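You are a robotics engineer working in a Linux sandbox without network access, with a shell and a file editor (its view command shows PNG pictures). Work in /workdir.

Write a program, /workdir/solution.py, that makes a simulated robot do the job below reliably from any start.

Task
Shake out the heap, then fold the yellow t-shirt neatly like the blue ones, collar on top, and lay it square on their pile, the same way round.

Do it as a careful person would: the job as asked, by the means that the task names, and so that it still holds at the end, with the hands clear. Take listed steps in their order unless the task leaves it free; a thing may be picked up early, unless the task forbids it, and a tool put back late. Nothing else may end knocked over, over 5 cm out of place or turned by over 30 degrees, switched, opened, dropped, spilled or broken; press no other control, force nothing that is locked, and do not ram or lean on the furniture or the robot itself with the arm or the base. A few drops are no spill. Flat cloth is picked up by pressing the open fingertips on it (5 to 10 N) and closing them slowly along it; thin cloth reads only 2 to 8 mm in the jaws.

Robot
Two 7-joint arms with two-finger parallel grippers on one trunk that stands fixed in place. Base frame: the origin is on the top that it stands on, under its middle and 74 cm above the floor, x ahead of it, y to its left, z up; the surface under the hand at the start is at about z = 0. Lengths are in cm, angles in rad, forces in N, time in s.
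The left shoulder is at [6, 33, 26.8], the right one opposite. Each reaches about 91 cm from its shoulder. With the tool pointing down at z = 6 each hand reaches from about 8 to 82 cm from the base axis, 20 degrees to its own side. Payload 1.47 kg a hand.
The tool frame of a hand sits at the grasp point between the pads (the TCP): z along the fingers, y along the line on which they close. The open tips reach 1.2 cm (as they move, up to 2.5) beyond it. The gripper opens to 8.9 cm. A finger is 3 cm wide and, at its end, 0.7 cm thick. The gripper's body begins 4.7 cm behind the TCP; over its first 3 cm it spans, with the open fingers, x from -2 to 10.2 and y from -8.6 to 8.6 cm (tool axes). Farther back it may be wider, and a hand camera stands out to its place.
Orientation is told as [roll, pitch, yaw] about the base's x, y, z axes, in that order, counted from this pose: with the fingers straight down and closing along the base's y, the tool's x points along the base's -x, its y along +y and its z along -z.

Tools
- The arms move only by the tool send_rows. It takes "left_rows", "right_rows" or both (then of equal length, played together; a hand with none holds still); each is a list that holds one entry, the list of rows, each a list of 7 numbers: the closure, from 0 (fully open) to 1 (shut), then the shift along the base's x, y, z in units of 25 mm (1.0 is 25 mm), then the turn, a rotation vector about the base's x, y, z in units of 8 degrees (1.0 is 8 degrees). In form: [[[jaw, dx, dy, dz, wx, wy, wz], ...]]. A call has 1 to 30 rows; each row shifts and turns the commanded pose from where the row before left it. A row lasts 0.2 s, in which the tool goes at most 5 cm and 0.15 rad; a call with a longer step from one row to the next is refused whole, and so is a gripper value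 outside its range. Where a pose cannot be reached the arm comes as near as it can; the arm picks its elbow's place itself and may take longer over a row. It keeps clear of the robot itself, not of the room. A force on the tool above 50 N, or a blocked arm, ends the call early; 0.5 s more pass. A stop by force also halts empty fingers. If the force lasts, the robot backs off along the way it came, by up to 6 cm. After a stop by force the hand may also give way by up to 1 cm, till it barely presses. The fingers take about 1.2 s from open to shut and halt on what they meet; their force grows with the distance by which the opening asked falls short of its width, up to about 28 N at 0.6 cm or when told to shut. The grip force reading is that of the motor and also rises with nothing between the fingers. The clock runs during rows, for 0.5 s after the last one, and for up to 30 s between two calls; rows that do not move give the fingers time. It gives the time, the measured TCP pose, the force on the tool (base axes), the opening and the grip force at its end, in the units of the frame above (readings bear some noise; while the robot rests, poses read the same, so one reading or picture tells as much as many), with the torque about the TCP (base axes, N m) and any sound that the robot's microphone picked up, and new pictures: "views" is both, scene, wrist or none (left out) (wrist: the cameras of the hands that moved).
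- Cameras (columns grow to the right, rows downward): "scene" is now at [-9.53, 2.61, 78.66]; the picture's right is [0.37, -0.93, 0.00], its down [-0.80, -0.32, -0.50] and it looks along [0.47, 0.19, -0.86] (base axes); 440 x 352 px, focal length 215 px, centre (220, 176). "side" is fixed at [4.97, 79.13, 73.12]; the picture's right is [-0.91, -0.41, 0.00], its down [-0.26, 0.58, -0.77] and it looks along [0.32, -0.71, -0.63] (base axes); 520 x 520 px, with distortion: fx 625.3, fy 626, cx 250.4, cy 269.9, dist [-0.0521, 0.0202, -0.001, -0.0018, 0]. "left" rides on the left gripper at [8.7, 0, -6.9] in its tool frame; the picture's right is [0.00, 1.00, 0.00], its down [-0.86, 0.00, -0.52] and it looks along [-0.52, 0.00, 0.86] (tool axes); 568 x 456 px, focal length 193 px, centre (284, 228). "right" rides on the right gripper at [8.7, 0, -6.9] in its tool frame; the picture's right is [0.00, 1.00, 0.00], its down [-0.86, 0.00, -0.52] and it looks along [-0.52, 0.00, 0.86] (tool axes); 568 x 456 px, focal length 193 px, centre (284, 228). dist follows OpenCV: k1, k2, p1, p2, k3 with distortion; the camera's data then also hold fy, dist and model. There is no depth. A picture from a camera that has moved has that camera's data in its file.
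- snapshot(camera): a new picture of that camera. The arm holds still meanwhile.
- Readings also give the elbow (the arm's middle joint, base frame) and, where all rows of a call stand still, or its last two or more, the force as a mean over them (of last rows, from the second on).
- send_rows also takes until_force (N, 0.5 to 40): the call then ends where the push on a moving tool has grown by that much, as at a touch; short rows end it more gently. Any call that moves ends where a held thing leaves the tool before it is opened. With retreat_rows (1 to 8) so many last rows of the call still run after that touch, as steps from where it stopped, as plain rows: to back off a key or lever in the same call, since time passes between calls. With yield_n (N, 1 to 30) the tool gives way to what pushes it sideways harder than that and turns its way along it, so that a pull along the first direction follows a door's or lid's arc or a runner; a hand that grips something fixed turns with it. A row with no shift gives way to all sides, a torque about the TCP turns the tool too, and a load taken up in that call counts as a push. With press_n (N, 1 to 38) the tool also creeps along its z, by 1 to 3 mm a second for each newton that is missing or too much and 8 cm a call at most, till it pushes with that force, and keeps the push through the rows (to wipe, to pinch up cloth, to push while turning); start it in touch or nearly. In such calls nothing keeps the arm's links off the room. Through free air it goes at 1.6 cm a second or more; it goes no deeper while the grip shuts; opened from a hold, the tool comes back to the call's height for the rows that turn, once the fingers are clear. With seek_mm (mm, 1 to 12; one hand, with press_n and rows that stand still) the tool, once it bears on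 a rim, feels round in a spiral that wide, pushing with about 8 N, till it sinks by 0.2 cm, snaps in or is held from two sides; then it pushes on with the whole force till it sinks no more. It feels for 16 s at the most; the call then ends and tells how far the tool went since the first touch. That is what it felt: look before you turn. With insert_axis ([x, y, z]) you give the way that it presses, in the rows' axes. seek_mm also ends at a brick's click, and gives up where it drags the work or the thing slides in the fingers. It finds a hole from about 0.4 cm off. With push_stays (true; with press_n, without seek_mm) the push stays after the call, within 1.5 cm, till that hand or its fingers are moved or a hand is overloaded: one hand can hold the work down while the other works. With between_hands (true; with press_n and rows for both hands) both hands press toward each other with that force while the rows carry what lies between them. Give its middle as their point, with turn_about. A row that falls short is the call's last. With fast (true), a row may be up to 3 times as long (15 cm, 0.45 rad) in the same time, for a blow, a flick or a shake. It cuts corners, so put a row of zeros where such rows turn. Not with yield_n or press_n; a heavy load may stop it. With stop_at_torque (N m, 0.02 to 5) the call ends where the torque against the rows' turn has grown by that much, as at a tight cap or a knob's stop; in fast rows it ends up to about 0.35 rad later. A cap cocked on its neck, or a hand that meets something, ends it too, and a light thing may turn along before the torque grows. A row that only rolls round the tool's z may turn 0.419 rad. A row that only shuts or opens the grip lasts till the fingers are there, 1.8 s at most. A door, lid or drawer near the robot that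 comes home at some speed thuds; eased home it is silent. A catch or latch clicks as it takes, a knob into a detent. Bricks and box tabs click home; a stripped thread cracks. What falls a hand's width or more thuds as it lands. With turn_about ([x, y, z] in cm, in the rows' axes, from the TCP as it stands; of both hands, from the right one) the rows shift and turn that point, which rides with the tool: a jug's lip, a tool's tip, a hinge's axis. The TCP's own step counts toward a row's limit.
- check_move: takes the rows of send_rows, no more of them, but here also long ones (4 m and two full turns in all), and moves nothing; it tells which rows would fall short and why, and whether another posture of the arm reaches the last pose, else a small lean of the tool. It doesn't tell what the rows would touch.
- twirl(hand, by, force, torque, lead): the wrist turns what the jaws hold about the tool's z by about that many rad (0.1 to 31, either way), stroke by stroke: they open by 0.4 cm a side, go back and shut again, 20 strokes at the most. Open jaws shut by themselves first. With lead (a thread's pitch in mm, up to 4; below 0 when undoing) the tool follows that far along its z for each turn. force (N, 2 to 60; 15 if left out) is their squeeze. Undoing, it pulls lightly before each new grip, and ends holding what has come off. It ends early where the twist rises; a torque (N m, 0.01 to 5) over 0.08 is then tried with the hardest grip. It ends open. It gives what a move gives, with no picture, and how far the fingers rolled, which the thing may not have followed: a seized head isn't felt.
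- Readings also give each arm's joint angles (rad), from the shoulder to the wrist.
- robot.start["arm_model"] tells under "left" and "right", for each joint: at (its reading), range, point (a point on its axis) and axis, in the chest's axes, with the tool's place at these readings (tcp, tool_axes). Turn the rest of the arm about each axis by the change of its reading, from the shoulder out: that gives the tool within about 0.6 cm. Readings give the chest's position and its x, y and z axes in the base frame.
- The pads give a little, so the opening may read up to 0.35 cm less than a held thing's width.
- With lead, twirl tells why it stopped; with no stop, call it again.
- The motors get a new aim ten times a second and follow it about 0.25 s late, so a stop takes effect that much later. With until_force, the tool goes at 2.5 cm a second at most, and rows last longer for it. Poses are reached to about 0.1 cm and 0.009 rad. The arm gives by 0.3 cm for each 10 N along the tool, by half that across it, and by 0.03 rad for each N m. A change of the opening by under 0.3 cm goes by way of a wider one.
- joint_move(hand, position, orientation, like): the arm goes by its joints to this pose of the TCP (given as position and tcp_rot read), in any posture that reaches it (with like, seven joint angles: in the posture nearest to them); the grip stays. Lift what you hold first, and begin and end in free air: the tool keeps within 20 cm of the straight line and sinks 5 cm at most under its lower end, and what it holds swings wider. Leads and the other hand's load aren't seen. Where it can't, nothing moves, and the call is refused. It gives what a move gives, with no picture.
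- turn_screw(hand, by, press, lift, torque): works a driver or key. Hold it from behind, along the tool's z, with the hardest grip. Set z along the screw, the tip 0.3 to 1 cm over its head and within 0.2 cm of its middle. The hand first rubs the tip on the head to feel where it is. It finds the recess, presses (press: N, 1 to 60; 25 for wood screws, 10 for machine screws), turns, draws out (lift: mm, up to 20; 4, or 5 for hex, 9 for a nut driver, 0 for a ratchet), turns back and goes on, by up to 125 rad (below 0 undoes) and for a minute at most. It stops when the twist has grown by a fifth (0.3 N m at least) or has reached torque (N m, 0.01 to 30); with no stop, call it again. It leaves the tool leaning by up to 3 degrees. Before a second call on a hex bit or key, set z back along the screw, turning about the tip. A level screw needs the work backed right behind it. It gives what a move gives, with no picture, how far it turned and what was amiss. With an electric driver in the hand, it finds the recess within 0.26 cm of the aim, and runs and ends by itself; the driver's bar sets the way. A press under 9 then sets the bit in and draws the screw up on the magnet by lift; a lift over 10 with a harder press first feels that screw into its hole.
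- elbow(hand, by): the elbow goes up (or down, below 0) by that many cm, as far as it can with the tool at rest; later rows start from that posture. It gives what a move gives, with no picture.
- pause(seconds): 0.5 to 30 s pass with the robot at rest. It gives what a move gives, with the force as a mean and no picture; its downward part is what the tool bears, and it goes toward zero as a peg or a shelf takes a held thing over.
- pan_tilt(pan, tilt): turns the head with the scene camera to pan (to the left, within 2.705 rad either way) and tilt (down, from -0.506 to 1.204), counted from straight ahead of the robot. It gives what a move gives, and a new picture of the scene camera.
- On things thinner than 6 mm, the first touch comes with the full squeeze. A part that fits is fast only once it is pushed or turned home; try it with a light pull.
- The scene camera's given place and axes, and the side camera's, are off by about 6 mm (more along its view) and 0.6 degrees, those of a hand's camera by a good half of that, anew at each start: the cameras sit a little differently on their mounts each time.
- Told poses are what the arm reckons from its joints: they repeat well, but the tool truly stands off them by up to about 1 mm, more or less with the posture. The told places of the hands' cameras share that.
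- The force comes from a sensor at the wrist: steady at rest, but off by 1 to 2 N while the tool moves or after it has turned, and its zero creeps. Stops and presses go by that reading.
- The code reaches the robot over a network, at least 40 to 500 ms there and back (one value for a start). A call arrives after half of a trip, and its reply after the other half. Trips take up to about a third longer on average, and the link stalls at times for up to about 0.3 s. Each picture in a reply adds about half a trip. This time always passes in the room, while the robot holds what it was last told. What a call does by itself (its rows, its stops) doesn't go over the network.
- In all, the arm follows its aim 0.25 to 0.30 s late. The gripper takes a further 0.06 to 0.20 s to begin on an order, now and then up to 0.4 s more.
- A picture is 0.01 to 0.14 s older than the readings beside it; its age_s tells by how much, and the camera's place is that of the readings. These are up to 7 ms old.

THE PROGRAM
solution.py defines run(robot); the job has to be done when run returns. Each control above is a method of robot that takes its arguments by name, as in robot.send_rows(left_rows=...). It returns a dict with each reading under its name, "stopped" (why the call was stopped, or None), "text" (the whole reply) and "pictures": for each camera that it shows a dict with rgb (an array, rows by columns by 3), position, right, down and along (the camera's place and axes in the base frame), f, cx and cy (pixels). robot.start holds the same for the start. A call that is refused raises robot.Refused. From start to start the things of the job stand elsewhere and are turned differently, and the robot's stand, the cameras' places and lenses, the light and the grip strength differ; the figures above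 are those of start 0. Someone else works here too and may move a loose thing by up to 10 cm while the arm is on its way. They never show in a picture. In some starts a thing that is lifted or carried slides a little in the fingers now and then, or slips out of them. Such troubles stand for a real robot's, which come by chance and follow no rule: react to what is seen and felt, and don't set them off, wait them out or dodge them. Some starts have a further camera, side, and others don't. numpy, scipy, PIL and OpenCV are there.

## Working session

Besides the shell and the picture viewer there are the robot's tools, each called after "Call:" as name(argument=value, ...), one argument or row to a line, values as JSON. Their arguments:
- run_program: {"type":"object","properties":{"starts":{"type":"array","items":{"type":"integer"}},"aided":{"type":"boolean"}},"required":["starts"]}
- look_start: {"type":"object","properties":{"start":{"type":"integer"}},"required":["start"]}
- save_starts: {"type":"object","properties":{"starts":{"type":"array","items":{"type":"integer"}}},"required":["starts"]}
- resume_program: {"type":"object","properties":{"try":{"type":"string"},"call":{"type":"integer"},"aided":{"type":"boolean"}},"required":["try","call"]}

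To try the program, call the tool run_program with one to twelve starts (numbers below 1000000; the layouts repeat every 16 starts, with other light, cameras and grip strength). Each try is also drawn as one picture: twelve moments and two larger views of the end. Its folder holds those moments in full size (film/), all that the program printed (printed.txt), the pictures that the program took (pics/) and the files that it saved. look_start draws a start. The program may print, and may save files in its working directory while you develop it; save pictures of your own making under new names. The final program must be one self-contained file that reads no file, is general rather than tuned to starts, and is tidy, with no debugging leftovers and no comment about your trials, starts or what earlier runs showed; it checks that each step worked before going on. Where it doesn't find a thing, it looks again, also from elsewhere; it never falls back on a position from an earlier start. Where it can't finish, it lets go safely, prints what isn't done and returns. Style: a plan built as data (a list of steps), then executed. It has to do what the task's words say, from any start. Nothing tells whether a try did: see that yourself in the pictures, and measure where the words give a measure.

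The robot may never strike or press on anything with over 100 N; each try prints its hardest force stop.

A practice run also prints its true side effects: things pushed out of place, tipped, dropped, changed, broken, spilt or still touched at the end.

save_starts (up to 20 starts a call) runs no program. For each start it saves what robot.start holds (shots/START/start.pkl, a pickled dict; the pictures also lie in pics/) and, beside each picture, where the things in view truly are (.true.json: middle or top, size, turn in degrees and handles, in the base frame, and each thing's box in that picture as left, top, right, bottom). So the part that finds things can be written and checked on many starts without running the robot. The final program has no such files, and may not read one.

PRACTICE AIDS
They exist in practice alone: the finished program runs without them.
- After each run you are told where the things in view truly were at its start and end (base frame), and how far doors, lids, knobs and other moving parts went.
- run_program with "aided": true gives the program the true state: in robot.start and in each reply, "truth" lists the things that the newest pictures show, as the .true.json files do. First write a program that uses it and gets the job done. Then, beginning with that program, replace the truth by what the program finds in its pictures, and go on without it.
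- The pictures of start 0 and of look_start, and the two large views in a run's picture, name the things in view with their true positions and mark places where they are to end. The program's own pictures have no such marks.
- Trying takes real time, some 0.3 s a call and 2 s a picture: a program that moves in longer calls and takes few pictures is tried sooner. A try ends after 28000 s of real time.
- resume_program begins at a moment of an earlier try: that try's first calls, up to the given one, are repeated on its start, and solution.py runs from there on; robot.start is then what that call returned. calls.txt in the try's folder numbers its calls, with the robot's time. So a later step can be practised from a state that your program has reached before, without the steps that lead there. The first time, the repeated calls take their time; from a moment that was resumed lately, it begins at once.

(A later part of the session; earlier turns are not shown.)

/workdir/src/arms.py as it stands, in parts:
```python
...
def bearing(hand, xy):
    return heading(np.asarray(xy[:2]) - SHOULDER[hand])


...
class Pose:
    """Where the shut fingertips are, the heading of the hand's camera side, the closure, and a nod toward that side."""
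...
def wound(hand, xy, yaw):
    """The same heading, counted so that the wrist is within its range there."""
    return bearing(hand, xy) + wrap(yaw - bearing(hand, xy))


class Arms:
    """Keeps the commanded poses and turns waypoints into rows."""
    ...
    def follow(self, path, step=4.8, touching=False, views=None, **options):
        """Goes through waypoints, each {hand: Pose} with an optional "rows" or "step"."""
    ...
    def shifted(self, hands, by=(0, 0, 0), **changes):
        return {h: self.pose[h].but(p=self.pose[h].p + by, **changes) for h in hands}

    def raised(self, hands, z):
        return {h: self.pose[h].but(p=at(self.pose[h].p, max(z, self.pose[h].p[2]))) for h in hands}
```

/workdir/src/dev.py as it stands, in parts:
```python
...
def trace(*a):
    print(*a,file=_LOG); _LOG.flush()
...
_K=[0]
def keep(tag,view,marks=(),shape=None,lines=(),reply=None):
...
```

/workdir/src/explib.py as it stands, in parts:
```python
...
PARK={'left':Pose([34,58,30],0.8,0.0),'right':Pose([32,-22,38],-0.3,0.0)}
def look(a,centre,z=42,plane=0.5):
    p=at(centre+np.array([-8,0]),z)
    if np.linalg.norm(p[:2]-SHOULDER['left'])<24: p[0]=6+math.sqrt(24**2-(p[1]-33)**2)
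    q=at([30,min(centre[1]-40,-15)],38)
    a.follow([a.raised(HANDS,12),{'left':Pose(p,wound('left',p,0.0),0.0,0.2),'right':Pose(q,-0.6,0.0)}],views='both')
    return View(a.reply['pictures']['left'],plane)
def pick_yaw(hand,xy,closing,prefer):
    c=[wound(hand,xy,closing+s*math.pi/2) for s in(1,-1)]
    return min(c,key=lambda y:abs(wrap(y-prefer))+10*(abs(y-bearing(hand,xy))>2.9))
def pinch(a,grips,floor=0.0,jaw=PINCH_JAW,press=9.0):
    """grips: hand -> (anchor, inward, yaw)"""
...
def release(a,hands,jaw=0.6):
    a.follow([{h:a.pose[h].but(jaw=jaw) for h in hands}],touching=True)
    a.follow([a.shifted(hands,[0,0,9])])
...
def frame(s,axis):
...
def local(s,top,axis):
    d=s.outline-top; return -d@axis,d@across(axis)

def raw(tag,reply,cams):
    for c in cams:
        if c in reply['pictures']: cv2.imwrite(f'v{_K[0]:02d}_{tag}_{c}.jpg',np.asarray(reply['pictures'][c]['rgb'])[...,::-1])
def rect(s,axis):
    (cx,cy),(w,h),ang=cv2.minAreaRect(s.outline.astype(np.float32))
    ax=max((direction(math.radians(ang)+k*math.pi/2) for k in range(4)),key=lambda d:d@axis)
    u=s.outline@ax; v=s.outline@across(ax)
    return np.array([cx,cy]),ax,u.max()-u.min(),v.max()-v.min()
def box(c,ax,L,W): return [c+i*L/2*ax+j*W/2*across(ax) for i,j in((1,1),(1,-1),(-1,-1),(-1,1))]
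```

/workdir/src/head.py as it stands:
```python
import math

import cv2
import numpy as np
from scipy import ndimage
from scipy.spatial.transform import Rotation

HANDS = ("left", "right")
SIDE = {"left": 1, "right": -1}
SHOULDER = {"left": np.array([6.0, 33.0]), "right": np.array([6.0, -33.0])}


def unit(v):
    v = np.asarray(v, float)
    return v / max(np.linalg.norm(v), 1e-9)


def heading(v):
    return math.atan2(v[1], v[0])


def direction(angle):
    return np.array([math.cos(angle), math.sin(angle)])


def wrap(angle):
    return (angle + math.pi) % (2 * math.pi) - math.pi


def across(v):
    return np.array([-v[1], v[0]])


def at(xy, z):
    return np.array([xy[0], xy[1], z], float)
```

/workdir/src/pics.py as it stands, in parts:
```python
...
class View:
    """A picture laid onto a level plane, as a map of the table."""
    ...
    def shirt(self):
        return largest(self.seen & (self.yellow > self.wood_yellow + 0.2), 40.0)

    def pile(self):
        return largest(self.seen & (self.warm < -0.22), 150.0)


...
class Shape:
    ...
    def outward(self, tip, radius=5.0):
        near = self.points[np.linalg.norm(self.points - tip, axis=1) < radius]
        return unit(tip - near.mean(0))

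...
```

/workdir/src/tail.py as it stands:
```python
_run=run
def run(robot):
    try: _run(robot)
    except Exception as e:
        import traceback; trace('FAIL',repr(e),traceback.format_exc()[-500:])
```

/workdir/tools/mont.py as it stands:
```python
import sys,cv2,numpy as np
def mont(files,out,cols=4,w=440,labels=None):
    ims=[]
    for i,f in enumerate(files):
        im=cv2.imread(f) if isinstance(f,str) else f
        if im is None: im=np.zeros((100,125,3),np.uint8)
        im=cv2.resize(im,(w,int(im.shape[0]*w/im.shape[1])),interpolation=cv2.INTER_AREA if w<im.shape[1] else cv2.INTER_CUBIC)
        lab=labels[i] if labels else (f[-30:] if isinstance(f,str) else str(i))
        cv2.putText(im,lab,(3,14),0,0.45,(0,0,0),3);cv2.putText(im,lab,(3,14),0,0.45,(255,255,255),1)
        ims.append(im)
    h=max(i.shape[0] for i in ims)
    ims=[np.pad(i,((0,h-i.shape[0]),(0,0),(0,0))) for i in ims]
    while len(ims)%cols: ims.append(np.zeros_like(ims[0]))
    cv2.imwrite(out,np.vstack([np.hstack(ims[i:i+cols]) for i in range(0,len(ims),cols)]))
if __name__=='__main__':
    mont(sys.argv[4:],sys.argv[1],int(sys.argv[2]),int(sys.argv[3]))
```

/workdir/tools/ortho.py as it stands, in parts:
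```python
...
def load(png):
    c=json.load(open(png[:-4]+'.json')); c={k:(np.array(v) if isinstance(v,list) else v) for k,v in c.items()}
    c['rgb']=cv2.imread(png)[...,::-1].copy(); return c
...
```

View /workdir/view/a.png

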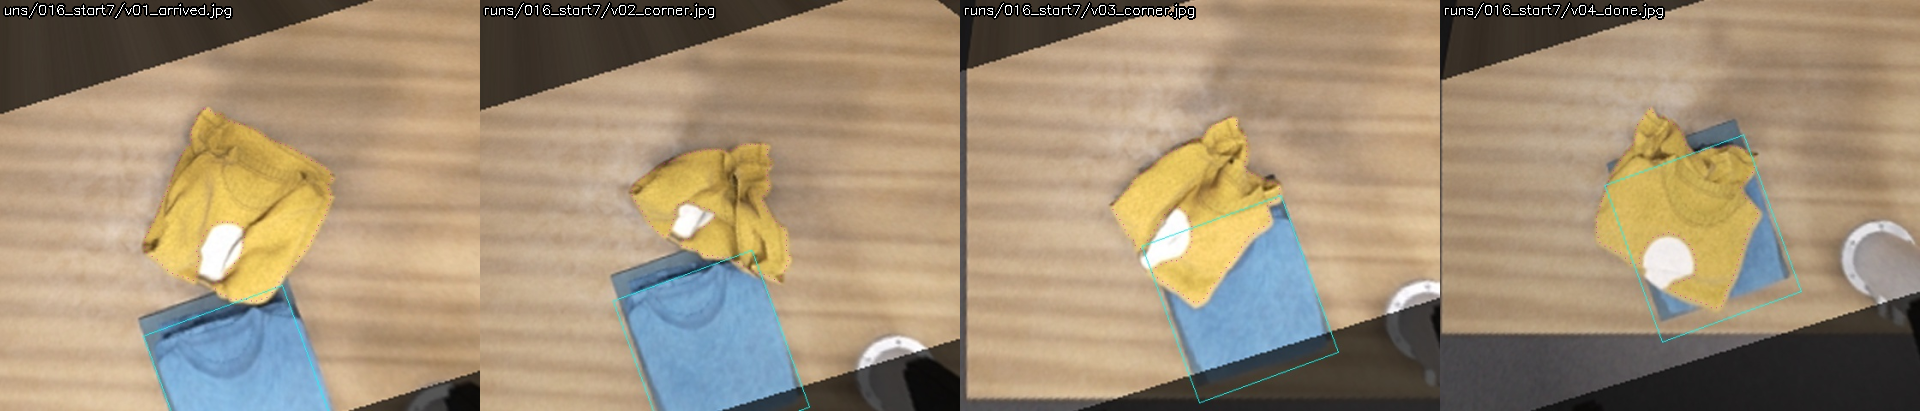

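```bash
cd /workdir && grep -A1 '#7 ' runs/011_start7/log.txt | tail -1; cat > src/exp8.py <<'E'
def board(a):
    T=[t for t in a.reply['truth'] if t['name'] in('folded blue t-shirt','pile board')]; T.sort(key=lambda t:t['centre'][2])
    trace('P',*[(t['centre'],t['yaw']) for t in T])
    t=T[0]; return np.array(t['centre'][:2]),math.radians(t['yaw']+90),T[-1]
def see_pile(a,c):
    p=at(c+[9,0],42)
    if np.linalg.norm(p[:2]-SHOULDER['left'])<24: p[0]=6+math.sqrt(24**2-(p[1]-33)**2)
    a.follow([a.raised(['left'],14),{'left':Pose(p,0.0,0.0)}],views='wrist')
    v=View(a.reply['pictures']['left'],3); keep('pile',v,[],v.pile(),reply=a.reply)
    return board(a)
def push(a,c,th,goal,gth,k):
    """k: quarter turns from the board's axis to the push"""
    half=(14,11.5)[k%2]; f=th+k*math.pi/2
    def hand(c,f,gap,z):
        p=c-(half+1.5+gap)*direction(f)
        return {'left':Pose(at(p,z),f+off,0.0,nod)}
    p0=c-half*direction(f); p1=goal-half*direction(f+gth-th)
    opts=[]
    for o in(0,math.pi):
        o2=wound('left',p0,f+o)-f
        opts.append((max(abs(f+o2-bearing('left',p0)),abs(f+gth-th+o2-bearing('left',p1))),o2,0.25 if o==0 else -0.25))
    _,off,nod=min(opts); trace('push',k,opts)
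    a.follow([hand(c,f,2.5,16),hand(c,f,2.5,-0.5)])
    n=8
    a.follow([hand(c,f,0,-0.5)]+[hand(c+(goal-c)*i/n,f+(gth-th)*i/n,0,-0.5) for i in range(1,n+1)],step=2,touching=True)
    a.follow([hand(goal,f+gth-th,2.5,0),hand(goal,f+gth-th,2.5,14)])
def run(robot):
    a=Arms(robot)
    v=View(robot.start['pictures']['left'],2); s=v.shirt(); sc,ax,L,W=rect(s,np.array([1.,0])); trace(sc,ax,L,W); n=across(ax)
    c,th,_=see_pile(a,np.array([15,60.]))
    goal=sc+(L/2+15.5)*ax; gth=heading(ax)
    push(a,c,th,np.array([goal[0],c[1]+5]),gth,0)
    c,th,_=see_pile(a,np.array([goal[0]-5,c[1]]))
    push(a,c,th,goal,gth,3)
    c,th,top=see_pile(a,goal-[12,0])
    pc=np.array(top['centre'][:2]); pa=direction(math.radians(top['yaw']+90)); nn=across(pa); h0=heading(n)
    yaw={'left':h0,'right':h0-math.pi}
    u=(s.outline-sc)@ax; w=(s.outline-sc)@n
    G={h:sc+(u[abs(w-SIDE[h]*8)<1].max()-3.2)*ax+SIDE[h]*8*n for h in HANDS}
    a.follow([{h:Pose(at(G[h],25),yaw[h],0.5) for h in HANDS}])
    pinch(a,{h:(G[h],-ax,yaw[h]) for h in HANDS})
    def P(d,z): return {h:Pose(at(pc+d*pa+SIDE[h]*8.2*nn,z),yaw[h]+heading(pa)-heading(ax),1.0) for h in HANDS}
    a.follow([P(-17,6),P(-14,9),P(-6,10),P(4,8),P(9.5,6.5)],step=2,touching=True)
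    release(a,HANDS)
    v=look(a,pc-[5,0],plane=7); keep('done',v,[],v.shirt(),[box(pc,pa,24.4,21.5)],reply=a.reply); c,th,top=board(a)
    push(a,c,th,c+[0,45],th,1)
    c,th,top=see_pile(a,c+[-10,45])
    pc=np.array(top['centre'][:2]); pa=direction(math.radians(top['yaw']+90))
    v=View(a.reply['pictures']['left'],7); keep('back',v,[],v.shirt(),[box(pc,pa,24.4,21.5)],reply=a.reply)
E
B="src/head.py src/arms.py src/pics.py src/dev.py src/explib.py"; tools/build.sh $B src/exp8.py src/tail.py; timeout 60 python3 tools/fake.py 7 runs/011_start7/v01_packet.pkl | tail -12
```

```text
       T [16.5 -7.7 3.1] [17.0 7.5 2.3] [32.1 10.1 1.4] [36.3 -4.1 0.6] n[17.4 0.5 1.6] 0.3 6.4
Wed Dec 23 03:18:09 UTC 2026
[26.82536316  0.67331505] [0.9999087  0.01351228] 22.91682653653607 24.153200136716315
P ([13, 56, 4], -100)
push 0 [(2.006140471387686, 1.942890293094024e-16, 0.25), (2.4663596821653524, 3.1415926535897927, -0.25)]
P ([13, 56, 4], -100)
push 3 [(3.059783437045165, -6.283185307179586, 0.25), (1.9901291487192587, -3.141592653589794, -0.25)]
P ([13, 56, 4], -100)
P ([13, 56, 4], -100)
push 1 [(0.2303298032768537, 0.0, 0.25), (3.22807730305521, -3.1415926535897927, -0.25)]
P ([13, 56, 4], -100)
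  #27 r0 t91.0  L[11.9 99.9 44.3] F[0.0 
```

```bash
cd /workdir && python3 - <<'E'
s=open('src/exp8.py').read()
s=s.replace("0.25 if o==0 else -0.25","0.1 if o==0 else -0.1").replace(",-0.5)",",-0.9)").replace("_,off,nod=min(opts)","_,off,nod=min(opts) if k!=1 else opts[1]")
open('src/exp8.py','w').write(s)
E
B="src/head.py src/arms.py src/pics.py src/dev.py src/explib.py"; tools/build.sh $B src/exp8.py src/tail.py; timeout 60 python3 tools/fake.py 7 runs/011_start7/v01_packet.pkl | tail -1
```

```text
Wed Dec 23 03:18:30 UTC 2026
  #27 r0 t91.4  L[11.9 99.9 44.3] F[0.0 
```

Call:
resume_program(
  try="runs/011_start7",
  call=82,
  aided=true,
)

```text
start 7: the program ran to its end; ended at 335 s after 22 calls; force stops 0; side effects: wt board was pushed out of place; picture: runs/017_start7/film.png
truly, at the start (base frame, cm): yellow t-shirt middle [28.0, -2.5, 3.5], its own corners (two of the hem, then the upper outer ends) [[25.2, 1.4, 0.1], [29.0, -2.3, 0.1], [25.9, -14.0, 0.1], [24.6, -5.7, 0.1]], the middle of its top edge [26.1, -5.8, 5.8], 16% lying open; blue link lead middle [34.8, -30.0, 0.2]; red link lead middle [44.8, -32.0, 0.3]; blue barrel plug middle [37.0, -39.3, 0.6], turned 180.0 degrees; red barrel plug middle [42.6, -39.3, 0.6], turned -3.0 degrees; blue barrel plug middle [32.6, -39.3, 0.6], turned 0.0 degrees; white link lead middle [24.8, -32.5, 0.3]; red barrel plug middle [47.0, -39.3, 0.6], turned -176.0 degrees; white barrel plug middle [27.0, -39.3, 0.6], turned -175.0 degrees; white barrel plug middle [22.6, -39.3, 0.6], turned -4.0 degrees
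truly, at the end (base frame, cm): yellow t-shirt middle [55.0, 46.4, 6.2], its own corners (two of the hem, then the upper outer ends) [[41.5, 36.7, 7.2], [42.2, 52.3, 7.3], [58.1, 55.8, 6.1], [63.2, 41.3, 5.6]], the middle of its top edge [44.9, 45.8, 5.6], 32% lying open; blue barrel plug middle [32.6, -39.3, 0.6], turned 0.0 degrees; white barrel plug middle [27.0, -39.3, 0.6], turned -175.0 degrees; blue barrel plug middle [37.0, -39.3, 0.6], turned 180.0 degrees; white barrel plug middle [22.6, -39.3, 0.6], turned -4.0 degrees; white link lead middle [24.8, -32.5, 0.3]; blue link lead middle [34.8, -30.0, 0.2]; red barrel plug middle [42.6, -39.3, 0.6], turned -3.0 degrees; folded blue t-shirt middle [54.1, 46.9, 1.9], turned -92.0 degrees; red barrel plug middle [47.0, -39.3, 0.6], turned -176.0 degrees; red link lead middle [44.8, -32.0, 0.3]; pile board middle [53.8, 46.7, 0.5], turned -90.0 degrees
```

```bash
cd /workdir; grep -v '  T \|  #' runs/017_start7/log.txt | cut -c1-200; tail -1 runs/017_start7/log.txt; python3 tools/mont.py view/a.png 3 520 runs/017_start7/v*.jpg
```

```text
[26.82871628  0.67504883] [0.9999087  0.01351228] 22.923582676466538 24.14982206675108
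P ([12.8, 64.1, 1.9], -72.0) ([11.9, 62.9, 4.0], -70.0)
push 0 [(1.4953258843040653, 0.0, 0.1), (2.3392789978003683, 3.1415926535897927, -0.1)]
P ([53.7, 68.3, 0.5], -89.0) ([54.1, 68.6, 1.9], -91.0) ([53.2, 68.0, 4.0], -88.0)
push 3 [(2.3313069011574776, -6.283185307179586, 0.1), (1.990046356804773, -3.1415926535897927, -0.1)]
P ([53.7, 1.4, 0.5], -89.0) ([54.0, 1.6, 1.9], -90.0) ([53.1, 1.1, 4.0], -88.0)
P ([54.0, 1.6, 1.9], -90.0)
push 1 [(2.300147639178155, 0.0, 0.1), (1.6145184453964843, -3.141592653589793, -0.1)]
P ([53.8, 46.7, 0.5], -90.0) ([54.1, 46.9, 1.9], -92.0)
P ([53.8, 46.7, 0.5], -90.0) ([54.1, 46.9, 1.9], -92.0)
```

View /workdir/view/a.png

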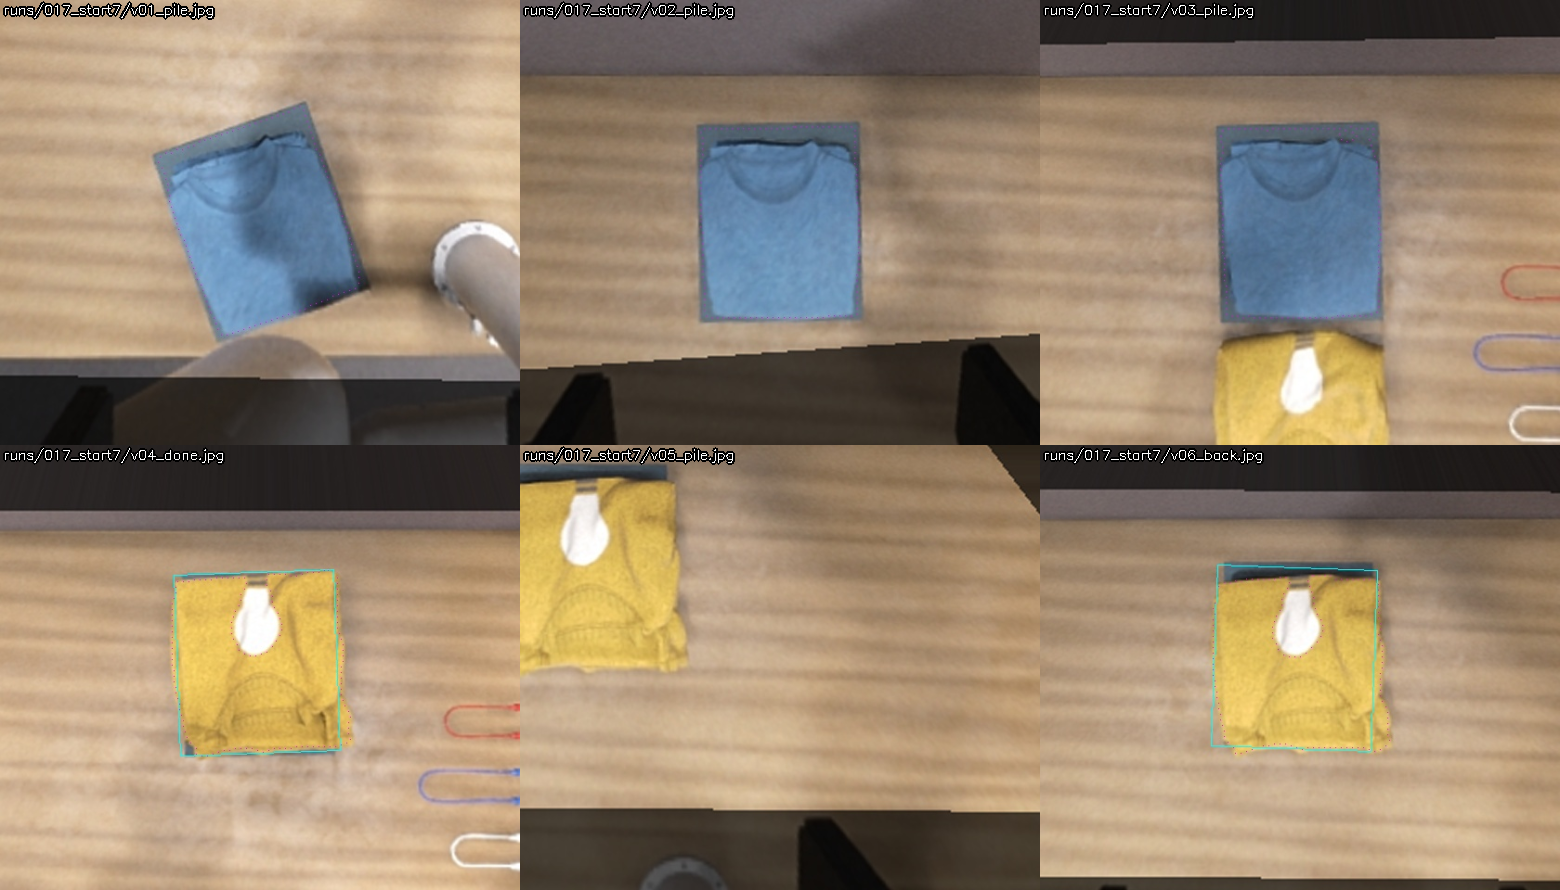

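```bash
cd /workdir && cat > src/exp9.py <<'E'
def flip2(a,hand,edge,n,target,bite,top_z=1.5):
    """carry the cloth's edge point to target"""
    P=edge+bite*n; m=unit(target-edge); end=target-(bite+0.3)*m; r=np.linalg.norm(end-P)/2
    y=pick_yaw(hand,P,heading(n),0.0)
    pinch(a,{hand:(P,n,y)},jaw=0.55)
    a.follow([{hand:Pose(at(P+0.35*r*m,0.6*r+0.5),y,1.0)},{hand:Pose(at(P+r*m,0.85*r+0.5),y,1.0)},{hand:Pose(at(end-0.3*r*m,0.5*r+1),y,1.0)},{hand:Pose(at(end,top_z),y,1.0)}],step=2,touching=True)
    sweep(a,[hand],n,0.7)
def sweep(a,hands,way,z,far=3.0):
    a.follow([{**{h:Pose(at(a.pose[h].p[:2]+1.0*way,z+0.3),a.pose[h].yaw,0.75) for h in hands},'rows':3},
              {**{h:Pose(at(a.pose[h].p[:2]+(1.0+far)*way,z),a.pose[h].yaw,0.75) for h in hands},'rows':3}],touching=True)
    a.follow([a.shifted(hands,[0,0,9])])
def run(robot):
    a=Arms(robot)
    v=View(robot.start['pictures']['left']); s=v.shirt(); top,axis,L=frame(s,np.array([1.,0])); n=across(axis)
    W=10.5; B=box(top-L/2*axis,axis,L,21.5)
    for hand,sg in(('right',-1),('left',1)):
        other='left' if hand=='right' else 'right'
        u,w=local(s,top,axis); k=abs(u-12.5)<1.5; e=(sg*w[k]).max()
        kk=(abs(u-L+6)<3); body=(sg*w[kk]).max(); uh=u[abs(sg*w-14)<2].max()
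        a.follow([{other:PARK[other]}])
        if sg<0:
            flip2(a,hand,top-(uh-2)*axis+sg*body*n,-sg*n,top-(uh-2)*axis+sg*(2*(W-1.5)-body)*n,2.2)
            v=look(a,top-22*axis); s=v.shirt(); keep('side',v,[],s,[B],reply=a.reply); a.follow([{other:PARK[other]}])
            u,w=local(s,top,axis); k=abs(u-13)<1.5; e=(sg*w[k]).max()
            flip2(a,hand,top-13*axis+sg*e*n,-sg*n,top-13*axis+sg*(2*W-e)*n,2.2)
        else:
            flip2(a,hand,top-13*axis+sg*e*n,-sg*n,top-13*axis+sg*(2*W-e)*n,2.2)
            v=look(a,top-22*axis); s=v.shirt(); keep('side',v,[],s,[B],reply=a.reply)
            cn=s.outline[np.argmax(s.outline@(-axis*0.6+sg*n))]; o=s.outward(cn); d=unit(-sg*n-0.5*o)
            flip2(a,hand,cn+1.5*axis,-sg*n,top-(uh-1.0)*axis+sg*(2*(W-1.5)-body)*n,2.2)
        v=look(a,top-22*axis); s=v.shirt(); keep('side',v,[],s,[B],reply=a.reply)
    top,axis,L=frame(s,axis); n=across(axis); h0=heading(n); yaw={'left':h0,'right':h0-math.pi}
    def edge(sg,which,off=8):
        u,w=local(s,top,axis); k=abs(w-sg*off)<1.0
        return u[k].max() if which else u[k].min()
    pinch(a,{h:(top-(edge(SIDE[h],1,7.3)-2.5)*axis+SIDE[h]*7.3*n,axis,yaw[h]) for h in HANDS},jaw=0.55)
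    a.follow([a.shifted(HANDS,at(-2*axis,1.5)),a.shifted(HANDS,at(-7*axis,1.0))],step=2,touching=True)
    release(a,HANDS)
    v=look(a,top-28*axis); s=v.shirt(); top,axis,L=frame(s,axis); n=across(axis); keep('strip',v,[top],s,reply=a.reply)
    st={h:edge(SIDE[h],0)+3.0 for h in HANDS}; trace(st,L)
    pinch(a,{h:(top-st[h]*axis+SIDE[h]*8*n,-axis,yaw[h]) for h in HANDS},jaw=0.55)
    F=L/2+0.3
    def P(f,z): return {h:Pose(at(top-(F+f*(F-st[h]-1.0))*axis+SIDE[h]*8.2*n,z),yaw[h],1.0) for h in HANDS}
    r=F-4
    a.follow([P(-0.7,0.45*r),P(0,0.85*r),P(0.7,0.5*r),P(1,2.2)],step=3,touching=True)
    sweep(a,HANDS,-axis,1.2)
    v=look(a,top-30*axis,plane=2); s=v.shirt(); keep('packet',v,[],s,reply=a.reply)
    sc,ax,L,W=rect(s,axis); trace(sc,ax,L,W); n=across(ax)
    u=(s.outline-sc)@ax; w=(s.outline-sc)@n
    G={h:sc+(u[abs(w-SIDE[h]*8)<1].max()-3.2)*ax+SIDE[h]*8*n for h in HANDS}
    pinch(a,{h:(G[h],-ax,yaw[h]) for h in HANDS})
    def P(x,y,z): return {h:Pose([x,y+SIDE[h]*8.2,z],yaw[h],1.0) for h in HANDS}
    a.follow([P(35,0,12),P(28,0,24),P(26,0,31),P(33,15,31)],step=3,touching=True,views='both'); _K[0]+=1; raw('hang',a.reply,['scene'])
    a.follow([P(35,15,22.5),P(39,15,20),P(46,15,15),P(54,15,6),P(57,15,1.5)],step=2.5,touching=True)
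    release(a,HANDS)
    v=look(a,np.array([45,15]),plane=2); s=v.shirt(); keep('laid',v,[],s,reply=a.reply); trace(rect(s,ax))
E
B="src/head.py src/arms.py src/pics.py src/dev.py src/explib.py"; tools/build.sh $B src/exp9.py src/tail.py; timeout 60 python3 tools/fake.py 7 runs/008_start7/v05_hem.pkl | tail -5
```

```text
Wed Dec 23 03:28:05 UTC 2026
{'left': np.float64(3.8109450074658984), 'right': np.float64(4.447981663373826)} 48.28684229551108
[45.6785965   1.89461136] [ 0.99986565 -0.01639129] 45.80532173425178 39.511084613933335
(array([45.6785965 ,  1.89461136]), array([ 0.99986565, -0.01639129]), np.float64(45.80532173425178), np.float64(39.511084613933335))
  #74 r0 t161.6  L[36.5 15.0 44.5] F[0.0
```

Call:
resume_program(
  try="runs/008_start7",
  call=38,
  aided=true,
)

```text
start 7: the program ran to its end; ended at 290 s after 53 calls; force stops 0; side effects: none; picture: runs/018_start7/film.png
truly, at the start (base frame, cm): yellow t-shirt middle [28.0, -2.5, 3.5], its own corners (two of the hem, then the upper outer ends) [[25.2, 1.4, 0.1], [29.0, -2.3, 0.1], [25.9, -14.0, 0.1], [24.6, -5.7, 0.1]], the middle of its top edge [26.1, -5.8, 5.8], 16% lying open; blue link lead middle [34.8, -30.0, 0.2]; red link lead middle [44.8, -32.0, 0.3]; blue barrel plug middle [37.0, -39.3, 0.6], turned 180.0 degrees; red barrel plug middle [42.6, -39.3, 0.6], turned -3.0 degrees; blue barrel plug middle [32.6, -39.3, 0.6], turned 0.0 degrees; white link lead middle [24.8, -32.5, 0.3]; red barrel plug middle [47.0, -39.3, 0.6], turned -176.0 degrees; white barrel plug middle [27.0, -39.3, 0.6], turned -175.0 degrees; white barrel plug middle [22.6, -39.3, 0.6], turned -4.0 degrees
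truly, at the end (base frame, cm): yellow t-shirt middle [49.7, 15.9, 1.3], its own corners (two of the hem, then the upper outer ends) [[35.0, 2.7, 0.2], [36.2, 18.4, 3.4], [50.5, 25.4, 1.2], [57.9, 11.0, 2.8]], the middle of its top edge [39.7, 15.3, 1.5], 32% lying open; blue link lead middle [34.8, -30.0, 0.2]; white link lead middle [24.8, -32.5, 0.3]; blue barrel plug middle [32.6, -39.3, 0.6], turned 0.0 degrees; white barrel plug middle [27.0, -39.3, 0.6], turned -175.0 degrees; blue barrel plug middle [37.0, -39.3, 0.6], turned 180.0 degrees; white barrel plug middle [22.6, -39.3, 0.6], turned -4.0 degrees; red link lead middle [44.8, -32.0, 0.3]; red barrel plug middle [42.6, -39.3, 0.6], turned -3.0 degrees
```

```bash
cd /workdir; grep -v '  T \|  #' runs/018_start7/log.txt | cut -c1-200; python3 -c "
import pickle,glob
for f in sorted(glob.glob('runs/018_start7/v*.pkl')): print(f[-12:],[t['top_z'] for t in pickle.load(open(f,'rb'))[1] if t['name']=='yellow t-shirt'],end=' ')"; python3 tools/mont.py view/a.png 4 480 runs/018_start7/v*.jpg
```

```text
{'left': np.float64(3.3401903190536655), 'right': np.float64(4.8863687161648155)} 48.658793244879725
[25.90460014 -1.63148117] [0.99956775 0.02939905] 23.702985362938904 22.26243182566317
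(array([47.5500946 , 14.17990685]), array([ 0.9998406 , -0.01785435]), np.float64(24.920133981816406), np.float64(24.482704622220652))
v01_side.pkl [3.0] v02_side.pkl [3.5] v03_side.pkl [3.4] v04_side.pkl [3.4] 05_strip.pkl [3.3] 6_packet.pkl [4.9] v08_laid.pkl [3.7] 
```

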